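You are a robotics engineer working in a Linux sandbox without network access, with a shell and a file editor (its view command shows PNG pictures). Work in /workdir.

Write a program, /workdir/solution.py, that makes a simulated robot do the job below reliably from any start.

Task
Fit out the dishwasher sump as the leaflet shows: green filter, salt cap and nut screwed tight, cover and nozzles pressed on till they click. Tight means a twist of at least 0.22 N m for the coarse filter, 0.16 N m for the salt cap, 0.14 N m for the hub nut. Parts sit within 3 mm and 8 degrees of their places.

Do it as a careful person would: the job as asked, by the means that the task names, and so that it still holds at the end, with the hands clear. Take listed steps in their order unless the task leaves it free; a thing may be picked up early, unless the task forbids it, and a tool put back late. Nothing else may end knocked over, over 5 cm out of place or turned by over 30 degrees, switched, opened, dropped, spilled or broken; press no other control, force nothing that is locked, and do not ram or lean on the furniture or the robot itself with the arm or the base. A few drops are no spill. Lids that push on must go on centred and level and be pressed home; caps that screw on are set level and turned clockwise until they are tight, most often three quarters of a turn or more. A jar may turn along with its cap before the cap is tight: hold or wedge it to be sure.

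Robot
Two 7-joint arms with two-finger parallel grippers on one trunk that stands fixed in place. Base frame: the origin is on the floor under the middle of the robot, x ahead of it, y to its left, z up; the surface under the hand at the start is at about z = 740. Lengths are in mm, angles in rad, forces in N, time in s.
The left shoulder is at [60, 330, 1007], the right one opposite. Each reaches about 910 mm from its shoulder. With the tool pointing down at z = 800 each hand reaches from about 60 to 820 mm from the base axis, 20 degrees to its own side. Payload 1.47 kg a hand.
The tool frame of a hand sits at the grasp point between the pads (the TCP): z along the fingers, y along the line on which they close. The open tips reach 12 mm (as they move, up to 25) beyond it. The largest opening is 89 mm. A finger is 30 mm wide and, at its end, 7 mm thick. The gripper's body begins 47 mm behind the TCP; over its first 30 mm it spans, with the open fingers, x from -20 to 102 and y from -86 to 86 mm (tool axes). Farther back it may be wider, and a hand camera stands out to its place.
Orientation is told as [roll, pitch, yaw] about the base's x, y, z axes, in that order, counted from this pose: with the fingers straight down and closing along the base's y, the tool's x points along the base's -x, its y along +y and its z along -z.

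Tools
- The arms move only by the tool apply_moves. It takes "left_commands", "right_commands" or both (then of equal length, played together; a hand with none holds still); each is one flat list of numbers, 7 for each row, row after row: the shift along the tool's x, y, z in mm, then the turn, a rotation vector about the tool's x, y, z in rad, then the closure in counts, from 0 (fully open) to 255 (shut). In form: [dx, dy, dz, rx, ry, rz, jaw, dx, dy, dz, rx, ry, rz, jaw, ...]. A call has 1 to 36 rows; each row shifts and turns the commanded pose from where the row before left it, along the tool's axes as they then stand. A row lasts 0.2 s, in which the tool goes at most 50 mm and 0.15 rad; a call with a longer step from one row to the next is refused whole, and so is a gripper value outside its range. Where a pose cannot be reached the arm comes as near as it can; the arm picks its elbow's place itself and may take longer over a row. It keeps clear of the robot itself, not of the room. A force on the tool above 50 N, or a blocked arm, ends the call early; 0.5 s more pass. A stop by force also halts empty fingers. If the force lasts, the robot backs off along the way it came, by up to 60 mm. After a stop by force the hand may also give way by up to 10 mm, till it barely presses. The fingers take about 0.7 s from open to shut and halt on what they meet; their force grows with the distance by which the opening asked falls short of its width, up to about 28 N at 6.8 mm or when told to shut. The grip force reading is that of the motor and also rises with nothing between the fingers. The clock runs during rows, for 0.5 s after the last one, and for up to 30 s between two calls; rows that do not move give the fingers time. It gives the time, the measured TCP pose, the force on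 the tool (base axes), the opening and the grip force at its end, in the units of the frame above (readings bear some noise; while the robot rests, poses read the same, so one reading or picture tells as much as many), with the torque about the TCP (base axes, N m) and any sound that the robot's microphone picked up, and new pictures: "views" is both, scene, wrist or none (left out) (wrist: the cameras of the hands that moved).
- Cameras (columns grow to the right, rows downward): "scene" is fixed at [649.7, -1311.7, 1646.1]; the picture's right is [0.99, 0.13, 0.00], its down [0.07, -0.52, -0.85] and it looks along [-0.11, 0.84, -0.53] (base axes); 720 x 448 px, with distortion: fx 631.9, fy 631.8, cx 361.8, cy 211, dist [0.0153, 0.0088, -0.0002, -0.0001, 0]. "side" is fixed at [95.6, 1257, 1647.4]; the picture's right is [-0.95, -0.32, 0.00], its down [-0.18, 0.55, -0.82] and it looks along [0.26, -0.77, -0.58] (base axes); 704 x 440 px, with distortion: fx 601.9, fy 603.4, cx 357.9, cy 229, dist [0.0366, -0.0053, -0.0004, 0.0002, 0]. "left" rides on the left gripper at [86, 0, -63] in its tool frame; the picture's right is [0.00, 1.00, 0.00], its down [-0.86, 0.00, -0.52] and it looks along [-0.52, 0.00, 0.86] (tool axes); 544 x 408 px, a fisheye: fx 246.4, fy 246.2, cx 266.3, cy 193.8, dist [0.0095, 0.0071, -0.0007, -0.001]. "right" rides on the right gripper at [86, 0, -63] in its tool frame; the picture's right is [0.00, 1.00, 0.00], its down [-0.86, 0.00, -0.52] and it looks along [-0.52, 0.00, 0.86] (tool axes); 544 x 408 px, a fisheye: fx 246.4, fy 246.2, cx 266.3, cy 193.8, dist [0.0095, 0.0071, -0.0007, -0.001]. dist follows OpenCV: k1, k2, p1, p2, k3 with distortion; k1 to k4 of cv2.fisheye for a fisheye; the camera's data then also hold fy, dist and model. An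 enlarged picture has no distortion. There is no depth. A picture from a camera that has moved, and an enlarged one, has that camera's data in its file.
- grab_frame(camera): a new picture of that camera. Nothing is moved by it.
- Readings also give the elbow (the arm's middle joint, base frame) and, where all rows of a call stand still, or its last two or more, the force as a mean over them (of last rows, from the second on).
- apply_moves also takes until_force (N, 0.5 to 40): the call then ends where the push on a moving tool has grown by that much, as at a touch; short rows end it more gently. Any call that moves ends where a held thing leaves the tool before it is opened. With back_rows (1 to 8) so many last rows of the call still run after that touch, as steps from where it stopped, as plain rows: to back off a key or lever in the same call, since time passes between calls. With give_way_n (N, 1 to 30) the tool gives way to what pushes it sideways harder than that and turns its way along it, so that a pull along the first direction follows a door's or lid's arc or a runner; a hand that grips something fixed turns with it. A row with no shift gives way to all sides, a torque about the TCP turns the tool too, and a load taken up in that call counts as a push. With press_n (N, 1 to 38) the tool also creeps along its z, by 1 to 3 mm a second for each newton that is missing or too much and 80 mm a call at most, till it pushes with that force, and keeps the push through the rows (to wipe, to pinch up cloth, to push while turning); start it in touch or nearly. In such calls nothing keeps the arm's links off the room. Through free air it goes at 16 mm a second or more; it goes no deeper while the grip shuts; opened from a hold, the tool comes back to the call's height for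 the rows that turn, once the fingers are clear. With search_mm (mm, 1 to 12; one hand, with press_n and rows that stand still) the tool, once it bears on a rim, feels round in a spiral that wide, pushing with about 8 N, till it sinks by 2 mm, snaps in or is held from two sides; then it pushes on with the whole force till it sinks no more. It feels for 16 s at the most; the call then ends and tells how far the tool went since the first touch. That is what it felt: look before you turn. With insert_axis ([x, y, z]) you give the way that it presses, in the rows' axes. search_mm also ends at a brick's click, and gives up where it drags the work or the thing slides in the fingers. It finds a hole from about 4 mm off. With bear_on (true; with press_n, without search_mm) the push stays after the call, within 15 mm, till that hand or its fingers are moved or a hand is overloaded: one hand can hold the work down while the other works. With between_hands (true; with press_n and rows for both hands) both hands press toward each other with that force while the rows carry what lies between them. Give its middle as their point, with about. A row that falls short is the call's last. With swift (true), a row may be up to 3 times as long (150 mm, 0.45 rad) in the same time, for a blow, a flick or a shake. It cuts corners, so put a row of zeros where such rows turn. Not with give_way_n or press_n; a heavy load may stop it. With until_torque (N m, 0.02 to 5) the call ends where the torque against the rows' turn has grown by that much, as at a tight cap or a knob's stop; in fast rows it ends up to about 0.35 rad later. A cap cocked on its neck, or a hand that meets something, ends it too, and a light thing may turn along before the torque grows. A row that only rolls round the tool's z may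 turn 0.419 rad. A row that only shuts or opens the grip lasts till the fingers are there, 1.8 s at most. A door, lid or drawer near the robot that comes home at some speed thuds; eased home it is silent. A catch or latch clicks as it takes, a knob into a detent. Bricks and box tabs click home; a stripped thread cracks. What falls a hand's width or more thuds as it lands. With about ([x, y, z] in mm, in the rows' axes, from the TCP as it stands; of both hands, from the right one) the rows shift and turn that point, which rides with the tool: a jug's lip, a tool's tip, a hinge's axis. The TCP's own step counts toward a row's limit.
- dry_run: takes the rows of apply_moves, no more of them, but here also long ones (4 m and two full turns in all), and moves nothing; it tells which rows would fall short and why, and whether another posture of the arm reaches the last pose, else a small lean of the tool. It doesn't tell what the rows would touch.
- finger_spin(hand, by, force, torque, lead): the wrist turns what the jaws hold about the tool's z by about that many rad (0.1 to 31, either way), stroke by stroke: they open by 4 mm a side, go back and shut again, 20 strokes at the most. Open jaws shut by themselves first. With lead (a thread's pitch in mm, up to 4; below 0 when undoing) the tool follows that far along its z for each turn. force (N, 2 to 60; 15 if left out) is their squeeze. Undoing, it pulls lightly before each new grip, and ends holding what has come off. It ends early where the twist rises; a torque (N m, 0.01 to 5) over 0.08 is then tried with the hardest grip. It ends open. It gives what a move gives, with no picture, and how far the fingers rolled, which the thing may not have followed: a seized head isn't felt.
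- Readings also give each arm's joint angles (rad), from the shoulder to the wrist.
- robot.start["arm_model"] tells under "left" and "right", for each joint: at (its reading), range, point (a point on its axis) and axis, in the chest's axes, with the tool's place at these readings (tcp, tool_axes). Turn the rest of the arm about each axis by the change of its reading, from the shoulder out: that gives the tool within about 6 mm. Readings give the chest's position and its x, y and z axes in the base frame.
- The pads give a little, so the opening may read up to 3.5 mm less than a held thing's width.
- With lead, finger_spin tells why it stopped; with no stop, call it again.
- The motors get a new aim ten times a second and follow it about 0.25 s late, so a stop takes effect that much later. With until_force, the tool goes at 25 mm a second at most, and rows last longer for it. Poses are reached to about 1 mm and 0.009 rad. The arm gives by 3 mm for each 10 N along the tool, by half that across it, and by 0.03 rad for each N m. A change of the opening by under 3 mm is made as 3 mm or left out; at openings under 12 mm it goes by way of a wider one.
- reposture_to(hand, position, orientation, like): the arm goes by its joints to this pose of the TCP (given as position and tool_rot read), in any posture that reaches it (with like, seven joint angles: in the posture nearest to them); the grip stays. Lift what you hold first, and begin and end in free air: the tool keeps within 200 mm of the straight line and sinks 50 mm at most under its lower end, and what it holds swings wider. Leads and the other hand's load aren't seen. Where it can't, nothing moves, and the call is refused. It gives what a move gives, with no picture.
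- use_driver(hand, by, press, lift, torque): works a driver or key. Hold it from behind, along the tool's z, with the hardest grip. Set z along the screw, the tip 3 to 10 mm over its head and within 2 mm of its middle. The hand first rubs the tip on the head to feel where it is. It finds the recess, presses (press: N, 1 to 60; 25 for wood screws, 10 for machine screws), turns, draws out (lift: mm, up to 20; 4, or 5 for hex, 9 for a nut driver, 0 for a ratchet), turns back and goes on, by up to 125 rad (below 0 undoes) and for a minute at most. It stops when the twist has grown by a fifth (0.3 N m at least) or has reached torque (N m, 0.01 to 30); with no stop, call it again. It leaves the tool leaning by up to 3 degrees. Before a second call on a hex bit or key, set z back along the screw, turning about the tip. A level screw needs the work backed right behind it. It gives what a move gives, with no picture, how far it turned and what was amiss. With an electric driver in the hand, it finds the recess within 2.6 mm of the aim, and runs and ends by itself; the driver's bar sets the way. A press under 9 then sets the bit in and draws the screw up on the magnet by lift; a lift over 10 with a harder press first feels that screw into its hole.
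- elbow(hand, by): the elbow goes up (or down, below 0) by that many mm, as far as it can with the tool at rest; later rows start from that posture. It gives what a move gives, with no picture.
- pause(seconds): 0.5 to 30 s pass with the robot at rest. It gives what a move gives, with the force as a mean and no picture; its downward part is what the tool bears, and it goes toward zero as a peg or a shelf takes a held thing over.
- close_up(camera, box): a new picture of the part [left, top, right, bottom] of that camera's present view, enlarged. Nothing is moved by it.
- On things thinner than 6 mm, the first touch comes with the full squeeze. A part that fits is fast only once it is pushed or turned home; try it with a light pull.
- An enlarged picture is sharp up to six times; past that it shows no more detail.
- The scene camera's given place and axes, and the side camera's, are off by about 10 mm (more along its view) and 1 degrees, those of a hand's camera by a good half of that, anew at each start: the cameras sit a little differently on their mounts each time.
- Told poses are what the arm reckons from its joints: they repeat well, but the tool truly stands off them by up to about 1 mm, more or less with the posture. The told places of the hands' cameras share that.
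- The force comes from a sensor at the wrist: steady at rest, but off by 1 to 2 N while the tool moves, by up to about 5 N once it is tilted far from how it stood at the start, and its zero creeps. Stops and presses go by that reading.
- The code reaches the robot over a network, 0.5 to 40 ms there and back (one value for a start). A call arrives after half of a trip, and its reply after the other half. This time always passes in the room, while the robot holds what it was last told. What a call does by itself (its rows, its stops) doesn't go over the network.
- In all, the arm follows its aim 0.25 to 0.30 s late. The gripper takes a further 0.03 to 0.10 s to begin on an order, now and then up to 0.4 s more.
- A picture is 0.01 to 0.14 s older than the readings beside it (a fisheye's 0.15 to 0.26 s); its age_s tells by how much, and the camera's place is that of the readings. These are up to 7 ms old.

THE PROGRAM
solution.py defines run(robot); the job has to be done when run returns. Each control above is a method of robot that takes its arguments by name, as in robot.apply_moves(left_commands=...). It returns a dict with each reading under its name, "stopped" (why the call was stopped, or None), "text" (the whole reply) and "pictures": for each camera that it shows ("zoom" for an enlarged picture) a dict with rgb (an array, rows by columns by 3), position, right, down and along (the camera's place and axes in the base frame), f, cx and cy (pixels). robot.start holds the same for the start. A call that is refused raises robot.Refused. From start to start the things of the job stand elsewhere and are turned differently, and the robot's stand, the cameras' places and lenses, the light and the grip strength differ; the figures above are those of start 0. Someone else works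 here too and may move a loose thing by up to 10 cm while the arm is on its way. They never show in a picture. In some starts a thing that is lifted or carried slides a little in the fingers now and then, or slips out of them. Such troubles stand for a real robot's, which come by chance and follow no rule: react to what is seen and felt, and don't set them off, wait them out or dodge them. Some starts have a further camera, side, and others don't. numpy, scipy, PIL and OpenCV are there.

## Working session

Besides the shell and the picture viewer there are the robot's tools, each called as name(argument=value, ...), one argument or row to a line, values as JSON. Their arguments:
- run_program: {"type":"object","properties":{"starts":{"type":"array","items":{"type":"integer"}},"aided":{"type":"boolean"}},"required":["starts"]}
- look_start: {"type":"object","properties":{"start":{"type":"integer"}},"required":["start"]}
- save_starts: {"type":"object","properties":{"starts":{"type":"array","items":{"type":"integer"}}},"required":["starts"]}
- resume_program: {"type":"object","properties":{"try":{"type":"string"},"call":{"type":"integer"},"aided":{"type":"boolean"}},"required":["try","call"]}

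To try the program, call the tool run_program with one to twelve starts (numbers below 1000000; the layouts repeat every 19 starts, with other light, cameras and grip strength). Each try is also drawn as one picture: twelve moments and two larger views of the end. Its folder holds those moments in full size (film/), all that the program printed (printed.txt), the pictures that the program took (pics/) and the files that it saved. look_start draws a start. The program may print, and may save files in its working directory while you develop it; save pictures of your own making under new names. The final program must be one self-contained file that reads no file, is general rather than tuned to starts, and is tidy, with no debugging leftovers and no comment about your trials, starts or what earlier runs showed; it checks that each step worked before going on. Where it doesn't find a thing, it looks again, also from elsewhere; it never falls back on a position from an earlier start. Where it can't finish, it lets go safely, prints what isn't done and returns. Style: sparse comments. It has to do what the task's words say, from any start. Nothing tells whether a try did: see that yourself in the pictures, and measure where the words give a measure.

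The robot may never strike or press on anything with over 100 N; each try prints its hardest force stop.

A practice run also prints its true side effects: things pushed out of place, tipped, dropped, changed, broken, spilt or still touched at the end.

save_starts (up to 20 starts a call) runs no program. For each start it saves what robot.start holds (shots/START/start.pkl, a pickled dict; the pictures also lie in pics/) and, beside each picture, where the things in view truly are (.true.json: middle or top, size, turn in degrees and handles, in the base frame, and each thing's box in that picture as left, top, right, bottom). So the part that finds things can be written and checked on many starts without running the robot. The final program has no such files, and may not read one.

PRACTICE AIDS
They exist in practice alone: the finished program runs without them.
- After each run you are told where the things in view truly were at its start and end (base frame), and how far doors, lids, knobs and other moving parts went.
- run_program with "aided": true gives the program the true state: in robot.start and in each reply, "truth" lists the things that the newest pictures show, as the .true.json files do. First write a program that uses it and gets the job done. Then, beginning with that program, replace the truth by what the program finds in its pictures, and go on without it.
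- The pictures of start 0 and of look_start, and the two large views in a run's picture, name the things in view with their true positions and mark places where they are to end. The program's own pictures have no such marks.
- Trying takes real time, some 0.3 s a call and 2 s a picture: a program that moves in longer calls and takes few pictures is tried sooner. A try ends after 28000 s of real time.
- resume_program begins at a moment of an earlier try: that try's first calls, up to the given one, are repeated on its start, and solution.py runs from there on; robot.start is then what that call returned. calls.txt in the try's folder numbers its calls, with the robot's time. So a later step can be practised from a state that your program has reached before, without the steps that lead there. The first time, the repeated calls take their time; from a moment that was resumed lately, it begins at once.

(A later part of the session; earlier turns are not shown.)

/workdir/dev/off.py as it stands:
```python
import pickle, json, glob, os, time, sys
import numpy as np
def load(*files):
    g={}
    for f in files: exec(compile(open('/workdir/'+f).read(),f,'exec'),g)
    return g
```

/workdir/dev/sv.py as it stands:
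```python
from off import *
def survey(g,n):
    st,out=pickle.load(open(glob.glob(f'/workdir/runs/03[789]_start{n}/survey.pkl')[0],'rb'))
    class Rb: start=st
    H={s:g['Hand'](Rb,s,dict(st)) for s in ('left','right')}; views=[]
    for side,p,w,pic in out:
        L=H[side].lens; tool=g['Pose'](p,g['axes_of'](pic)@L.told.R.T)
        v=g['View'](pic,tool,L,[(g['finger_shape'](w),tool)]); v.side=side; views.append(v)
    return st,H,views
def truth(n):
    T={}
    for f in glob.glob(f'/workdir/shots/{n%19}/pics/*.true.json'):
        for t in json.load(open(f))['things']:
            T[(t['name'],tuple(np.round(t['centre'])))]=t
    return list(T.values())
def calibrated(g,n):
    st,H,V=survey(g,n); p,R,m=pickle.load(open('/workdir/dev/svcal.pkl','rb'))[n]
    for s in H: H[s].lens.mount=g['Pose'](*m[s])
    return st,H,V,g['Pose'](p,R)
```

View /workdir/start0/pics/000_scene.png

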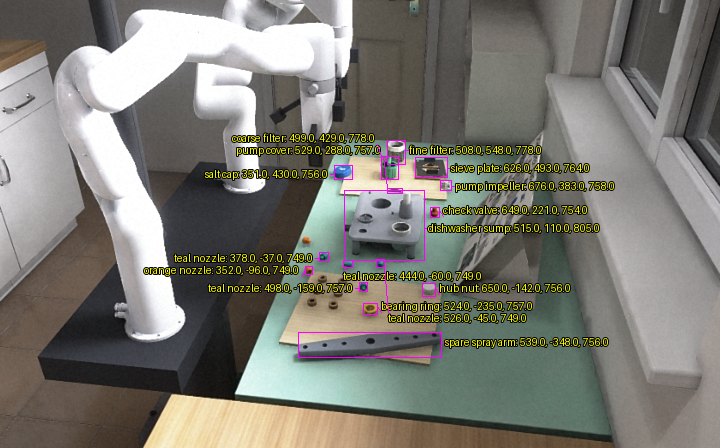

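```bash
cd /workdir && python3 -c "
import json
d=json.load(open('shots/0/pics/000_scene.true.json')) if __import__('os').path.exists('shots/0/pics/000_scene.true.json') else None
print(json.dumps(d)[:3500])
"; ls shots/0 shots/0/pics runs | head -100; cat dev/mont.py
```

```text
{"time_s": 0.0, "things": [{"name": "dishwasher sump", "centre": [515.0, 110.0, 805.0], "size": [246.0, 200.0, 131.0], "yaw": -90.0, "tilt": 0, "foot_top_z": [740.0, 871.0], "box": [344, 190, 424, 260]}, {"name": "pump impeller", "centre": [676.0, 383.0, 758.0], "size": [32.0, 32.0, 20.0], "yaw": 147.0, "tilt": 0, "foot_top_z": [748.0, 768.0], "box": [440, 180, 451, 190]}, {"name": "check valve", "centre": [649.0, 221.0, 754.0], "size": [26.0, 26.0, 28.0], "yaw": 51.0, "tilt": 0, "foot_top_z": [740.0, 768.0], "box": [430, 207, 439, 217]}, {"name": "sieve plate", "centre": [626.0, 493.0, 764.0], "size": [120.0, 92.0, 18.0], "yaw": -82.0, "tilt": 0, "foot_top_z": [755.0, 773.0], "box": [415, 157, 447, 177]}, {"name": "fine filter", "centre": [508.0, 548.0, 778.0], "size": [62.0, 62.0, 60.0], "yaw": -13.0, "tilt": 0, "foot_top_z": [748.0, 808.0], "box": [387, 140, 405, 164]}, {"name": "bearing ring", "centre": [524.0, -235.0, 757.0], "size": [32.0, 32.0, 5.0], "yaw": -94.0, "tilt": 0, "foot_top_z": [755.0, 760.0], "box": [363, 303, 377, 314]}, {"name": "spare spray arm", "centre": [539.0, -348.0, 756.0], "size": [298.0, 45.0, 16.0], "yaw": 16.0, "tilt": 0, "foot_top_z": [748.0, 764.0], "box": [298, 332, 441, 357]}, {"name": "pump cover", "centre": [529.0, 288.0, 757.0], "size": [47.0, 47.0, 25.0], "yaw": 19.0, "tilt": 12, "foot_top_z": [739.0, 776.0], "box": [387, 188, 402, 193]}, {"name": "coarse filter", "centre": [499.0, 429.0, 778.0], "size": [55.0, 55.0, 60.0], "yaw": -89.0, "tilt": 0, "foot_top_z":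 [748.0, 808.0], "box": [381, 156, 398, 179]}, {"name": "salt cap", "centre": [351.0, 430.0, 756.0], "size": [57.0, 57.0, 18.0], "yaw": 144.0, "tilt": 14, "foot_top_z": [737.0, 774.0], "box": [334, 165, 352, 179]}, {"name": "hub nut", "centre": [650.0, -142.0, 756.0], "size": [30.0, 30.0, 17.0], "yaw": -112.0, "tilt": 0, "foot_top_z": [748.0, 765.0], "box": [422, 283, 435, 296]}, {"name": "orange nozzle", "centre": [352.0, -96.0, 749.0], "size": [18.0, 18.0, 22.0], "yaw": 29.0, "tilt": 90, "foot_top_z": [737.0, 761.0], "box": [305, 266, 312, 274]}, {"name": "teal nozzle", "centre": [444.0, -60.0, 749.0], "size": [18.0, 18.0, 22.0], "yaw": 103.0, "tilt": 90, "foot_top_z": [738.0, 760.0], "box": [343, 260, 352, 267]}, {"name": "teal nozzle", "centre": [526.0, -45.0, 749.0], "size": [18.0, 18.0, 22.0], "yaw": -3.0, "tilt": 90, "foot_top_z": [739.0, 759.0], "box": [376, 259, 384, 267]}, {"name": "teal nozzle", "centre": [498.0, -159.0, 757.0], "size": [18.0, 18.0, 22.0], "yaw": -150.0, "tilt": 90, "foot_top_z": [748.0, 766.0], "box": [359, 282, 367, 291]}, {"name": "teal nozzle", "centre": [378.0, -37.0, 749.0], "size": [18.0, 18.0, 22.0], "yaw": 153.0, "tilt": 90, "foot_top_z": [738.0, 760.0], "box": [319, 252, 328, 261]}]}
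runs:
002_start0
003_start0
004_start0
005_start0
006_start0
007_start0
008_start0
009_start0
010_start0
011_start0
012_start0
013_start0
014_start0
015_start0
016_start0
017_start0
018_start0
019_start0
020_start0
021_start0
022_start0
023_start0
024_start0
025_start0
026_start0
027_start0
028_start0
029_start0
030_start0
031_start0
032_start0
033_start0
034_start0
035_start0
036_start20
036_start21
037_start19
037_start20
037_start21
037_start22
037_start23
037_start24
038_start25
038_start26
038_start27
038_start28
038_start29
038_start30
038_start31
038_start32
038_start33
038_start34
038_start35
038_start36
039_start37

shots/0:
pics
start.pkl

shots/0/pics:
000_left.json
000_left.png
000_left.true.json
000_right.json
000_right.png
000_right.true.json
000_scene.json
000_scene.png
000_scene.true.json
000_side.json
000_side.png
000_side.true.json
import sys,cv2,numpy as np
def mont(files,out,cols=3,rot=False,size=None,label=True):
    ims=[cv2.imread(f) if isinstance(f,str) else f for f in files]
    if rot: ims=[cv2.rotate(i,cv2.ROTATE_180) for i in ims]
    if size: ims=[cv2.resize(i,None,fx=size/max(i.shape[:2]),fy=size/max(i.shape[:2]),interpolation=cv2.INTER_AREA) for i in ims]
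    H=max(i.shape[0] for i in ims);W=max(i.shape[1] for i in ims)
    rows=(len(ims)+cols-1)//cols
    o=np.zeros((rows*H,cols*W,3),np.uint8)
    for k,i in enumerate(ims):
        y,x=k//cols*H,k%cols*W
        o[y:y+i.shape[0],x:x+i.shape[1]]=i
        if label:
            t=files[k].split('/')[-1][:-4] if isinstance(files[k],str) else str(k)
            cv2.putText(o,t,(x+3,y+14),0,0.45,(0,0,0),3);cv2.putText(o,t,(x+3,y+14),0,0.45,(0,255,255),1)
    cv2.imwrite(out,o)
if __name__=='__main__':
    a=sys.argv[1:]; kw={}
    while a[0].startswith('-'):
        if a[0]=='-r': kw['rot']=True; a=a[1:]
        elif a[0]=='-c': kw['cols']=int(a[1]); a=a[2:]
        elif a[0]=='-s': kw['size']=int(a[1]); a=a[2:]
    mont(a[1:],a[0],**kw)
```

```bash
cd /workdir && ls runs/016_start0 runs/016_start0/film runs/035_start0 pics | head -120; tail -30 runs/035_start0/printed.txt; cat dev/x3.py | head -80
```

```text
pics:

runs/016_start0:
calls.txt
film
film.png
printed.txt
solution.py

runs/016_start0/film:
00_466s.png
01_466s.png
02_492s.png
03_492s.png
04_518s.png
05_518s.png
06_551s.png
07_551s.png
08_580s.png
09_580s.png
10_585s.png
11_585s.png

runs/035_start0:
calls.txt
film
film.png
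pics
printed.txt
solution.py
try -1.6 5 moved [1.07 0.2  0.  ] 0.96
   down [-1.25  3.97  4.43] [-1.  -1.2  2.9]
   slide [-1.75  3.77  3.93] [-0.6  0.5  4.8] [ 0.07 -0.07  0.08]
   slide [-1.55  2.07  4.03] [-1.1  0.6  4.8] [ 0.09 -0.08  0.11]
   slide [-1.05  0.17  3.83] [-0.6  1.2  4.8] [ 0.08 -0.05  0.05]
   in hand moved [ 0.02 -0.01 -0.08] [-0.    0.12 -0.23] agree 0.73
try 0 3 moved [0.3  0.17 0.  ] 0.96
   down [0.25 4.11 3.73] [-1.5 -1.8  4.9]
   slide [0.65 2.91 4.33] [-1.1  0.2  2.7] [ 0.05 -0.01  0.08]
   slide [ 0.95 -0.59  3.23] [-0.9 -0.7  1.9] [ 0.01 -0.01  0.06]
   slide [ 0.45 -0.69  2.43] [-1.1  0.8  2.5] [ 0.05 -0.03  0.08]
   in hand moved [ 0.02 -0.01 -0.04] [-0.01  0.16 -0.32] agree 0.74
try 0 8 moved [ 0.04 -0.41  0.  ] 0.94
   down [0.21 3.72 4.13] [-1.1 -1.4  2.9]
   slide [0.91 3.82 3.63] [-0.9  0.6  6.8] [ 0.07 -0.06  0.06]
   slide [1.11 3.72 3.43] [-1.   1.4  7.8] [ 0.1  -0.07  0.1 ]
   slide [0.71 3.42 3.43] [-0.7  3.8  7.6] [ 0.16 -0.07  0.12]
   in hand moved [ 0.02 -0.01 -0.06] [-0.01  0.15 -0.33] agree 0.73
try 2.4 5 moved [-0.34  0.19  0.  ] 0.95
   down [2.55 4.02 4.33] [-1.  -1.2  2.6]
   slide [2.65 3.62 3.83] [-0.5  0.8  4.6] [ 0.07 -0.05  0.07]
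   slide [2.45 2.32 3.93] [-0.9  0.7  4.5] [ 0.08 -0.05  0.1 ]
   slide [2.85 0.12 3.73] [-1.   1.   4.5] [ 0.07 -0.07  0.08]
   in hand moved [ 0.02 -0.   -0.03] [-0.01  0.23 -0.35] agree 0.75
try -2.4 5 moved [0.68 0.07 0.  ] 0.95
   down [-2.13  3.85  3.73] [-1.5 -1.7  5. ]
   slide [-2.23  3.75  3.83] [-0.9 -0.2  5. ] [ 0.04 -0.07  0.09]
   slide [-2.53  2.45  3.53] [-1.   0.9  4.7] [ 0.07 -0.07  0.09]
   slide [-2.03  0.45  3.83] [-1.1  0.9  4.8] [ 0.07 -0.05  0.11]
   in hand moved [ 0.02  0.02 -0.07] [-0.01  0.08 -0.48] agree 0.71
def flat_tool(b,dip=0.07): return turn(b*Z)@turn((-np.pi/2+dip)*Y)@DOWN@turn(np.pi*Z)
def run(robot):
    rd=dict(robot.start); L,R=Hand(robot,'left',rd),Hand(robot,'right',rd)
    go(L,Pose((250,520,1050),tool_down(1.2)))
    rng=np.random.default_rng(1); n=0; log=[]
    while n<70:
        p=np.array([rng.uniform(330,560),rng.uniform(-250,150),rng.uniform(930,1000)])
        G=Pose(p,tool_down(rng.uniform(-3.14,3.14)) if n%2==0 else flat_tool(rng.uniform(-0.8,2.4)))
        q=R.chain.postures([G])[0]
        if np.isnan(q[0]): continue
        n+=1; q0=R.joints; P=R.chain.forward(np.linspace(q0,q,21))[0]
        d=unit(P[-1]-P[0]); dev=np.linalg.norm((P-P[0])-np.outer((P-P[0])@d,d),axis=1).max()
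        try: t0=rd['time']; r=R.reposture(G,q); res='ok %.1fs err %s'%(r['time']-t0,R.joints-q)
        except robot.Refused as e: res='REFUSED '+str(e)
        open('log.txt','a').write(' '.join(str(x) for x in (n,q0,q,G.p.round(),round(bearing(G.axis),2),'sink %.0f dev %.0f'%(min(P[0,2],P[-1,2])-P[:,2].min(),dev),res))+'\n')
```

View /workdir/runs/016_start0/film.png

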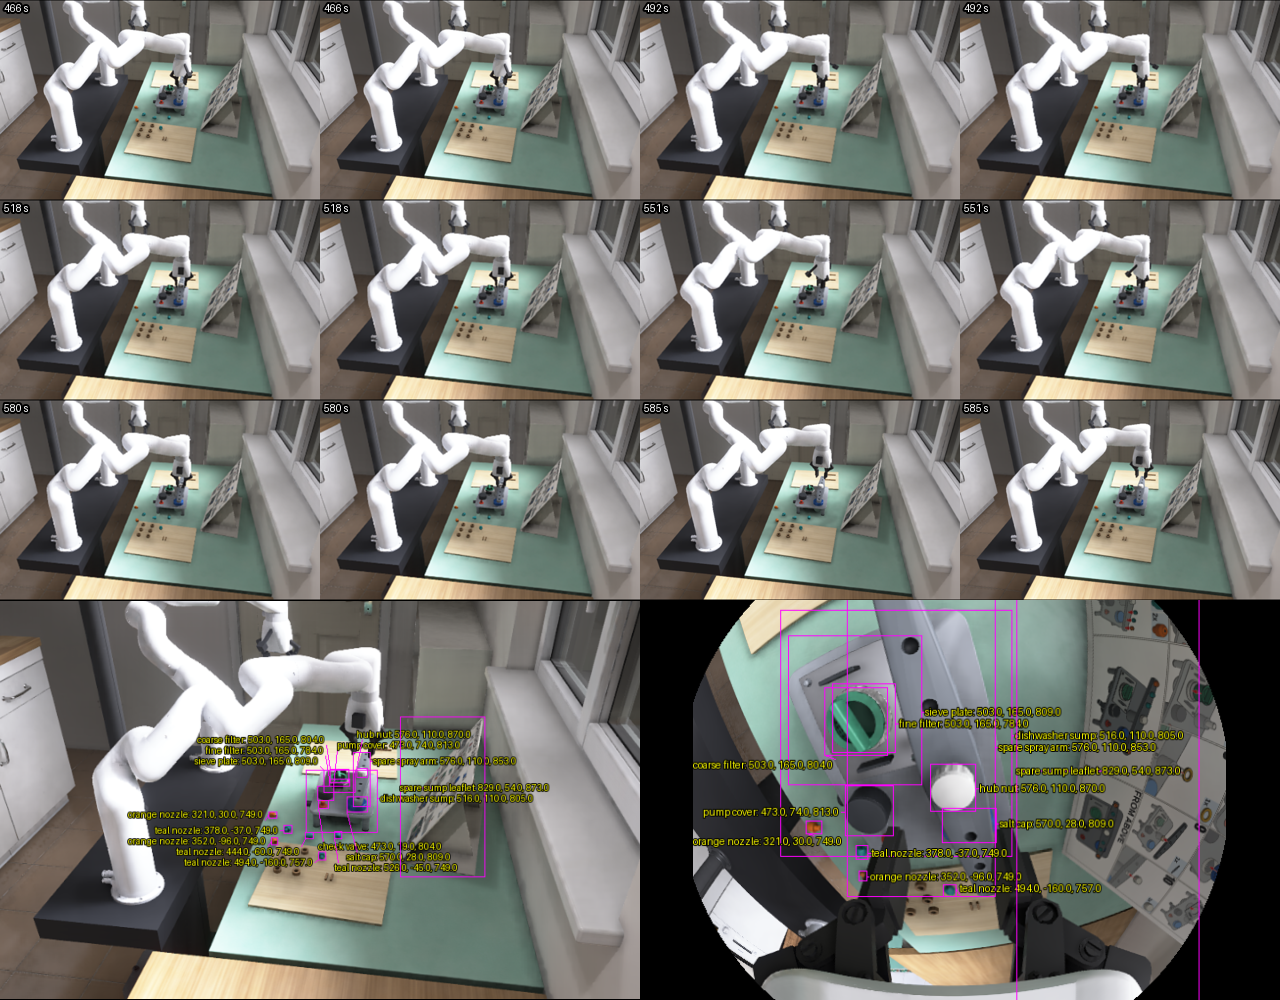

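```bash
cd /workdir && sed -n '/^# ---- experiment helpers/,$p' runs/035_start0/solution.py | sed -n '82,200p'; echo ------; sed -n '/^# ---- experiment helpers/,$p' runs/015_start0/solution.py | sed -n '75,200p'; cat runs/016_start0/printed.txt | cut -c1-200 | head -70
```

```text
def grasp_on(pose,point,yaw,width,depth=0,x=0,upright=False):
    R=(np.eye(3) if upright else swing(Z,pose.axis))@tool_down(yaw)
    return Pose(pose(point)+R@[-x,0,depth-reach(width)],R)
def seat_tool(held,seat,yaw=None):
    g=seat@held.inv()
    if yaw is not None:
        g=g.turned(turn(wrap(yaw-bearing(g.R[:,1])+np.pi/2)*Z),seat.p)
    return g

def setup(robot):
    rd=pickle.load(open('/workdir/shots/0/start.pkl','rb')); st=dict(rd); rd.update(robot.start); robot.start=st
    cur=dict(rd); rd.update(st)
    L,R=Hand(robot,'left',rd),Hand(robot,'right',rd); rd.update(cur); L.aim=L.pose; R.aim=R.pose
    return L,R
def spin(h,a,step=0.15,**kw):
    n=int(np.ceil(abs(a)/step)); return h.play([h.aim.spun(a*k/n) for k in range(1,n+1)],**kw)

def helix(h,a,step=0.15,lead=3.0,**kw):
    n=int(np.ceil(abs(a)/step)); return h.play([h.aim.spun(a*k/n)+-lead*a*k/n/TAU*Z for k in range(1,n+1)],**kw)
def loadcal(h,f):
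    a,b,c,d=pickle.load(open(f,'rb')); h.lens.mount=Pose(c,d); return Pose(a,b)
def leave(L,sump,name,width,held):
    p=L.pose@held
    L.set_jaws(min(OPEN,width+12)); L.move(L.aim+70*Z); L.set_jaws(OPEN); L.rest()
    sh=SHAPES[name]; v=L.look(p(sh.centre),sh.radius+20,[(SUMP,sump)])
    p,a=fit(sh,p,[v],FINE); print('   seated',ps(sump.inv()@p),round(a,2)); draw(v,[(sh,p)],name+'_seated')
def put(L,name,held,seat,entry,pyaw=None,press=10):
    goal=seat_tool(held,seat,pyaw)
    go(L,goal+(entry+20)*Z); L.rest()
    held=inhand(L,name,held); goal=seat_tool(held,seat,pyaw)
    L.move(goal+(entry+3)*Z,10)
    r=L.move(goal+-3*Z,3,until_force=8); tell('down',L,r); print('    off',L.pose.p-goal.p)
    if press:
        r=L.play([L.aim]*5,press_n=press); tell('press',L,r); print('    off',L.pose.p-goal.p)
    return goal,held
def screw(L,wide,limit,stroke=np.pi,sense=1):
    tot=0
    for s in range(7):
        L.set_jaws(wide); r=spin(L,-stroke,0.4); r=L.set_jaws(0); tell('shut',L,r)
        for k in range(3):
            j=L.joints[6]; a0=L.pose
            r=helix(L,stroke/3,0.15,until_torque=limit); tot+=turn_of(a0.R.T@L.pose.R)[2]; tell('turn %.1f'%tot,L,r)
            if r['stopped']:
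                for j in range(5):
                    r=helix(L,0.03,0.015,0); tell('more',L,r)
                return
def get_nozzle(h,c,yaw,th=np.radians(10)):
    ax=heading(np.radians(yaw-90)); pose=Pose(np.array(c)-11*ax,swing(Z,ax)); ty=bearing(-ax); ty=wrap(ty+2.4)-2.4
    pose=locate(h,'nozzle',pose,ty,1.5 if ty<-2 else -1.5)
    ax=unit(pose.axis*[1,1,0]); R=tool_down(bearing(-ax))@turn(-th*Y)
    N=pose([0,0,13.5]); b=(9-1.2-26.7*np.sin(th))/np.cos(th)
    g=Pose(N+R@[11.7,0,b-reach(18)],R)
    h.set_jaws(30); h.move(g+25*Z); r=h.move(g,3,until_force=8); tell('descend',h,r); r=h.set_jaws(0); tell('closed',h,r)
    held=h.pose.inv()@pose; h.move(h.aim+60*Z,25); h.rest()
    return inhand(h,'nozzle',held)
def side_shot(robot,P,name,cam='scene',half=70):
    pic=robot.start['pictures'][cam]; d=P-pic['position']; u=pic['f']*np.array([d@pic['right'],d@pic['down']])/(d@pic['along'])+[pic['cx'],pic['cy']]
    z=robot.close_up(camera=cam,box=[int(u[0]-half),int(max(0,u[1]-half*.62)),int(u[0]+half),int(u[1]+half*.62)])['pictures']['zoom']
    NSHOT[0]+=1; cv2.imwrite('o_%03d_%s.png'%(NSHOT[0],name),z['rgb'][::-1,::-1,::-1])
_note=Hand.note
def _n(self,reply,aim=None):
    for l in reply['text'].split('\n'):
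        if 'heard' in l: print('      ** t',reply['time'],l)
    return _note(self,reply,aim)
Hand.note=_n
def steer(L,goal,dz,gain=0.5):
    e=(goal.p-L.pose.p)*[1,1,0]; a=L.aim+(gain*e*(np.abs(e)>0.15)+dz*Z)
    r=L.play([a]); L.aim=a; return r
def run(robot):
    L,R=setup(robot); L=R; R.jaw=255; loadcal(R,'/workdir/runs/013_start0/cal_right.pkl')
    N=SHAPES['nozzle'];  HOLE=Shape([],[(0,0,9,5.2)])
    goal=L.pose+[-0.15,0.16,-12.73]; seat=Pose(goal((-14.81,0.27,16.96))-11*Z); held=goal.inv()@seat
    hub=seat.p+[0.3,95,0]; down=(-L.aim.R[2]).tolist()
    def rehole(seat):
        goal=seat@held.inv(); L.move(Pose(goal.p+26*Z+[-65,0,0],goal.R),25); L.rest(); v=L.look(seat.p+9*Z,35,[(N,L.pose@held)])
        best=max((fit(HOLE,Pose(seat.turned(turn(a*Z),hub).p),[v],(2,1.5,1,.5,.4,.3),doubt((4,4,.01),.001)) for a in np.linspace(-.16,.16,9)),key=lambda r:r[1])
        seat=best[0]; goal=seat@held.inv()
        L.move(goal+30*Z+[5,0,0],25); L.rest(); v=L.look(seat.p+9*Z,25,[(N,L.pose@held)])
        new,s=fit(HOLE,seat,[v],(2,)+FINE,doubt((4,4,.01),.001)); return new,s
    for tang,f in [(0,5),(0.8,5),(-0.8,5),(1.6,5),(-1.6,5),(0,3),(0,8),(2.4,5),(-2.4,5)]:
        old=seat; seat,s=rehole(seat); goal=seat@held.inv(); out=unit((seat.p-hub)*[1,1,0]); side=np.cross(Z,out)
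        print('try',tang,f,'moved',seat.p-old.p,round(s,2))
        g=goal+(-4*out+tang*side); L.move(g+17*Z,10)
        for k in range(14):
            r=steer(L,g,-2); e=L.pose.p-goal.p; F=L.reading('ft_force')
            if F[2]>2.5: break
        print('   down',e,F)
        for k in range(3):
            L.aim=L.pose; r=L.play([L.aim+0.4*(j+1)*out for j in range(5)],press_n=f,insert_axis=down); print('   slide',L.pose.p-goal.p,L.reading('ft_force'),L.reading('torque'))
        L.move(L.aim+20*Z,3)
        v=L.look((L.pose@held)(N.centre),N.radius+5); p,a=fit(N,v.tool@held,[v],(2,)+FINE,doubt((.05,.5,2),(.02,.1,.04),v.tool.R)); new=v.tool.inv()@p
        print('   in hand moved',new(N.centre)-held(N.centre),np.degrees(turn_of(new.R@held.R.T)),'agree %.2f'%a)
------
    g=seat@held.inv()
    if yaw is not None:
        g=g.turned(turn(wrap(yaw-bearing(g.R[:,1])+np.pi/2)*Z),seat.p)
    return g

def setup(robot):
    rd=pickle.load(open('/workdir/shots/0/start.pkl','rb')); st=dict(rd); rd.update(robot.start); robot.start=st
    cur=dict(rd); rd.update(st)
    L,R=Hand(robot,'left',rd),Hand(robot,'right',rd); rd.update(cur); L.aim=L.pose; R.aim=R.pose
    return L,R
def spin(h,a,step=0.15,**kw):
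    n=int(np.ceil(abs(a)/step)); return h.play([h.aim.spun(a*k/n) for k in range(1,n+1)],**kw)

def helix(h,a,step=0.15,lead=3.0,**kw):
    n=int(np.ceil(abs(a)/step)); return h.play([h.aim.spun(a*k/n)+-lead*a*k/n/TAU*Z for k in range(1,n+1)],**kw)
def loadcal(h,f):
    a,b,c,d=pickle.load(open(f,'rb')); h.lens.mount=Pose(c,d); return Pose(a,b)
def leave(L,sump,name,width,held):
    p=L.pose@held
    L.set_jaws(min(OPEN,width+12)); L.move(L.aim+70*Z); L.set_jaws(OPEN); L.rest()
    sh=SHAPES[name]; v=L.look(p(sh.centre),sh.radius+20,[(SUMP,sump)])
    p,a=fit(sh,p,[v],FINE); print('   seated',ps(sump.inv()@p),round(a,2)); draw(v,[(sh,p)],name+'_seated')
def put(L,name,held,seat,entry,pyaw=None,press=10):
    goal=seat_tool(held,seat,pyaw)
    go(L,goal+(entry+20)*Z); L.rest()
    held=inhand(L,name,held); goal=seat_tool(held,seat,pyaw)
    L.move(goal+(entry+3)*Z,10)
    r=L.move(goal+-3*Z,3,until_force=8); tell('down',L,r); print('    off',L.pose.p-goal.p)
    if press:
        r=L.play([L.aim]*5,press_n=press); tell('press',L,r); print('    off',L.pose.p-goal.p)
    return goal,held
def screw(L,wide,limit,stroke=np.pi,sense=1):
    tot=0
    for s in range(7):
        L.set_jaws(wide); r=spin(L,-stroke,0.4); r=L.set_jaws(0); tell('shut',L,r)
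        for k in range(3):
            j=L.joints[6]; a0=L.pose
            r=helix(L,stroke/3,0.15,until_torque=limit); tot+=turn_of(a0.R.T@L.pose.R)[2]; tell('turn %.1f'%tot,L,r)
            if r['stopped']:
                for j in range(5):
                    r=helix(L,0.03,0.015,0); tell('more',L,r)
                return
def run(robot):
    L,R=setup(robot); L=R; R.jaw=0
    sump=loadcal(R,'/workdir/runs/013_start0/cal_right.pkl'); R.jaw=134
    L.move(Pose([*L.aim.p[:2],894],tool_down(-1.05))); L.rest()
    v=L.look(sump([*TOWER,130]),25); draw(v,[],'a')
    spin(L,0.5,0.4); L.set_jaws(0)
    for k in range(3):
        r=L.move(L.aim+-1*Z); tell('step',L,r)
    v=L.look(sump([*TOWER,130]),25); draw(v,[],'b')
    for s in range(3):
        for k in range(4):
            r=spin(L,1.0,press_n=6,until_torque=0.25); tell('turn',L,r)
            if r['stopped']: return
        v=L.look(sump([*TOWER,130]),25); draw(v,[],'c')
        z=L.pose.p[2]
        L.set_jaws(42); L.move(Pose([*L.aim.p[:2],z+2],L.aim.R)); spin(L,-4,0.4); L.rest(); L.aim=L.pose; L.move(Pose([*L.aim.p[:2],z],L.aim.R)); L.set_jaws(0)
   turn 16.0 t 538.7 p [575.7 110.1 889.9] F [-0.4 -0.3 -1.5] T [ 0.1  -0.07 -0.05] w 29.6 | 
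   turn 20.0 t 550.7 p [575.9 110.1 889.5] F [ 0.5  0.3 -3. ] T [ 0.08 -0.04 -0.03] w 29.9 | 
   turn 24.0 t 561.9 p [576.  110.3 889. ] F [-0.4  0.4  0.1] T [ 0.07 -0.03 -0.03] w 29.6 | 
   turn 28.0 t 572.9 p [575.6 110.1 889.8] F [-0.8 -0.9  0.1] T [ 0.03 -0.03  0.11] w 29.6 | 
   turn 28.1 t 578.5 p [575.3 109.4 890.8] F [-1.1  0.1  0.1] T [ 0.03 -0.08 -0.24] w 29.9 | stopped in row 3 (right hand): the torque grew by the amount asked; the commanded pose is now the measured 
   more t 579.5 p [575.3 109.4 890.8] F [-0.3 -0.5  0. ] T [ 0.04 -0.05  0.19] w 29.9 | 
   more t 580.5 p [575.2 109.4 890.8] F [-0.1 -0.6  0. ] T [ 0.04 -0.05  0.21] w 29.9 | 
   more t 581.4 p [575.2 109.4 890.8] F [-0.3 -0.5  0.1] T [ 0.02 -0.09  0.2 ] w 29.9 | 
   more t 582.4 p [575.2 109.4 890.8] F [-0.5 -0.6  0.1] T [ 0.03 -0.12  0.2 ] w 29.9 | 
   more t 583.4 p [575.2 109.5 890.8] F [-0.6 -0.5  0.1] T [ 0.03 -0.08  0.2 ] w 29.9 | 
```

```bash
cd /workdir && grep -rh "heard" runs/0*/printed.txt | cut -c1-260 | sort | uniq | head -8; cat > /tmp/t1.py <<'E'
from off import *
from sv import *
g=load('src/a_geom.py','src/b_parts.py')
for n in range(19):
    T=truth(n); s=[t for t in T if t['name']=='dishwasher sump'][0]
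    yaw=np.radians(s['yaw']); R=g['turn'](yaw*g['Z']); o=np.array(s['centre'])+R@[0,12,0]
    out=[]
    for nm in ('DRAIN','PUMP','NECK','WELL','TOWER'):
        p=o+R@[*g[nm],0]; out.append('%s %3.0f/%3.0f'%(nm[0],np.hypot(p[0]-60,p[1]-330),np.hypot(p[0]-60,p[1]+330)))
    far=[(t['name'][:6],int(min(np.hypot(t['centre'][0]-60,t['centre'][1]-330),np.hypot(t['centre'][0]-60,t['centre'][1]+330)))) for t in T if 'leaf' not in t['name']]
    print(n,o[:2].round(),s['yaw'],' '.join(out),[f for f in far if f[1]>680 or f[1]<230])
E
./py /tmp/t1.py; head -c 1500 runs/035_start0/calls.txt; tail -5 runs/035_start0/calls.txt | cut -c1-300
```

```text
      ** t 650.4 heard: snap
   press t 114.8 p [471.8  73.4 825.2] F [-10.8   4.9  18.1] T [0.19 0.36 0.09] w 46.8 | heard: snap
0 [527. 110.] -90.0 D 517/539 P 485/577 N 592/622 W 472/664 T 560/677 []
1 [500.  20.] -91.0 D 555/463 P 517/497 N 621/550 W 488/581 T 579/600 []
2 [514.  74.] -95.0 D 520/504 P 489/544 N 596/583 W 477/633 T 565/642 []
3 [492.  80.] -89.0 D 511/494 P 474/531 N 579/578 W 451/617 T 541/632 [('check ', 224)]
4 [647. -99.] 177.0 D 620/577 P 668/625 N 686/539 W 761/692 T 755/613 []
5 [411. -78.] -90.0 D 581/336 P 534/366 N 628/428 W 481/448 T 571/472 [('salt c', 205), ('hub nu', 199), ('orange', 224), ('teal n', 156)]
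6 [428. -10.] 85.0 D 500/593 P 526/552 N 419/525 W 555/469 T 464/456 [('salt c', 185), ('teal n', 217)]
7 [594.  50.] 91.0 D 617/754 P 637/721 N 529/673 W 652/648 T 561/616 [('hub nu', 715), ('teal n', 718)]
8 [476.  71.] -30.0 D 586/560 P 530/537 N 572/645 W 436/541 T 491/624 [('teal n', 216)]
9 [539. 148.] -91.0 D 503/573 P 476/613 N 583/653 W 472/701 T 558/711 []
10 [476. -14.] -5.0 D 647/563 P 601/516 N 589/612 W 511/465 T 514/556 [('salt c', 218)]
11 [549. -76.] -87.0 D 666/467 P 623/486 N 723/563 W 581/554 T 672/595 []
12 [527.  10.] -90.0 D 583/481 P 544/512 N 649/571 W 515/593 T 606/617 []
13 [597.  -4.] 14.0 D 737/704 P 697/649 N 665/719 W 615/568 T 599/644 [('sieve ', 712)]
14 [474.  61.] -123.0 D 448/469 P 440/524 N 542/504 W 472/619 T 542/583 []
15 [527. 110.] -90.0 D 517/539 P 485/577 N 592/622 W 472/664 T 560/677 []
16 [600. -77.] -112.0 D 656/492 P 635/533 N 742/571 W 640/622 T 723/630 [('check ', 698)]
17 [572. -29.] -91.0 D 640/501 P 603/528 N 708/594 W 575/604 T 666/635 [('check ', 709), ('sieve ', 709)]
18 [586.  -8.] 89.0 D 633/714 P 656/683 N 548/632 W 676/611 T 585/577 [('pump c', 713)]
1 2.5 s reposture_to
2 4.5 s reposture_to
3 5.7 s pause
4 5.7 s close_up
5 7.3 s reposture_to
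6 8.5 s pause
7 8.5 s close_up
8 10.2 s reposture_to
9 11.3 s pause
10 11.4 s close_up
11 13.0 s reposture_to
12 14.2 s pause
13 14.2 s close_up
14 17.1 s reposture_to
15 18.3 s pause
16 18.3 s close_up
17 19.6 s reposture_to
18 20.8 s pause
19 20.8 s close_up
20 23.0 s reposture_to
21 24.5 s apply_moves
22 25.7 s pause
23 25.7 s close_up
24 26.5 s apply_moves
25 28.9 s reposture_to
26 29.9 s apply_moves
27 31.0 s pause
28 31.0 s close_up
29 32.4 s apply_moves
30 33.1 s apply_moves
31 35.1 s apply_moves
32 36.2 s apply_moves
33 37.4 s apply_moves
34 38.5 s pause
35 38.6 s close_up
36 39.8 s apply_moves
37 41.8 s reposture_to
38 43.1 s apply_moves
39 44.2 s pause
40 44.3 s close_up
41 46.0 s apply_moves
42 47.6 s apply_moves
43 49.2 s apply_moves
44 51.0 s apply_moves
45 52.0 s apply_moves
46 53.1 s apply_moves
47 54.2 s pause
48 54.3 s close_up
49 56.7 s reposture_to
50 58.2 s apply_moves
51 59.4 s pause
52 59.4 s close_up
53 60.2 s apply_moves
54 62.6 s reposture_to
55 63.8 s apply_moves
56 64.9 s pause
57 64.9 s close_up
58 66.4 s apply_moves
59 67.2 s apply_moves
60 69.1 s apply_moves
61 70.3 s apply_moves
62 71.4 s apply_moves
63 72.6 s pause
64 72.6 s close_up
65 73.8 s apply_moves
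66 76.1 s reposture_to
67 77.8 s apply_moves
68 78.9 s pause
69 79.0 s close_up
70 80.0 s apply_moves
71 81.7 s apply_moves
72 83.2 s apply_moves
73 84.2 s apply_moves
74 85.1 s apply_moves
75 86.5 s 648 777.9 s apply_moves
649 779.5 s apply_moves
650 781.0 s apply_moves
651 783.0 s apply_moves
652 783.0 s close_up
```

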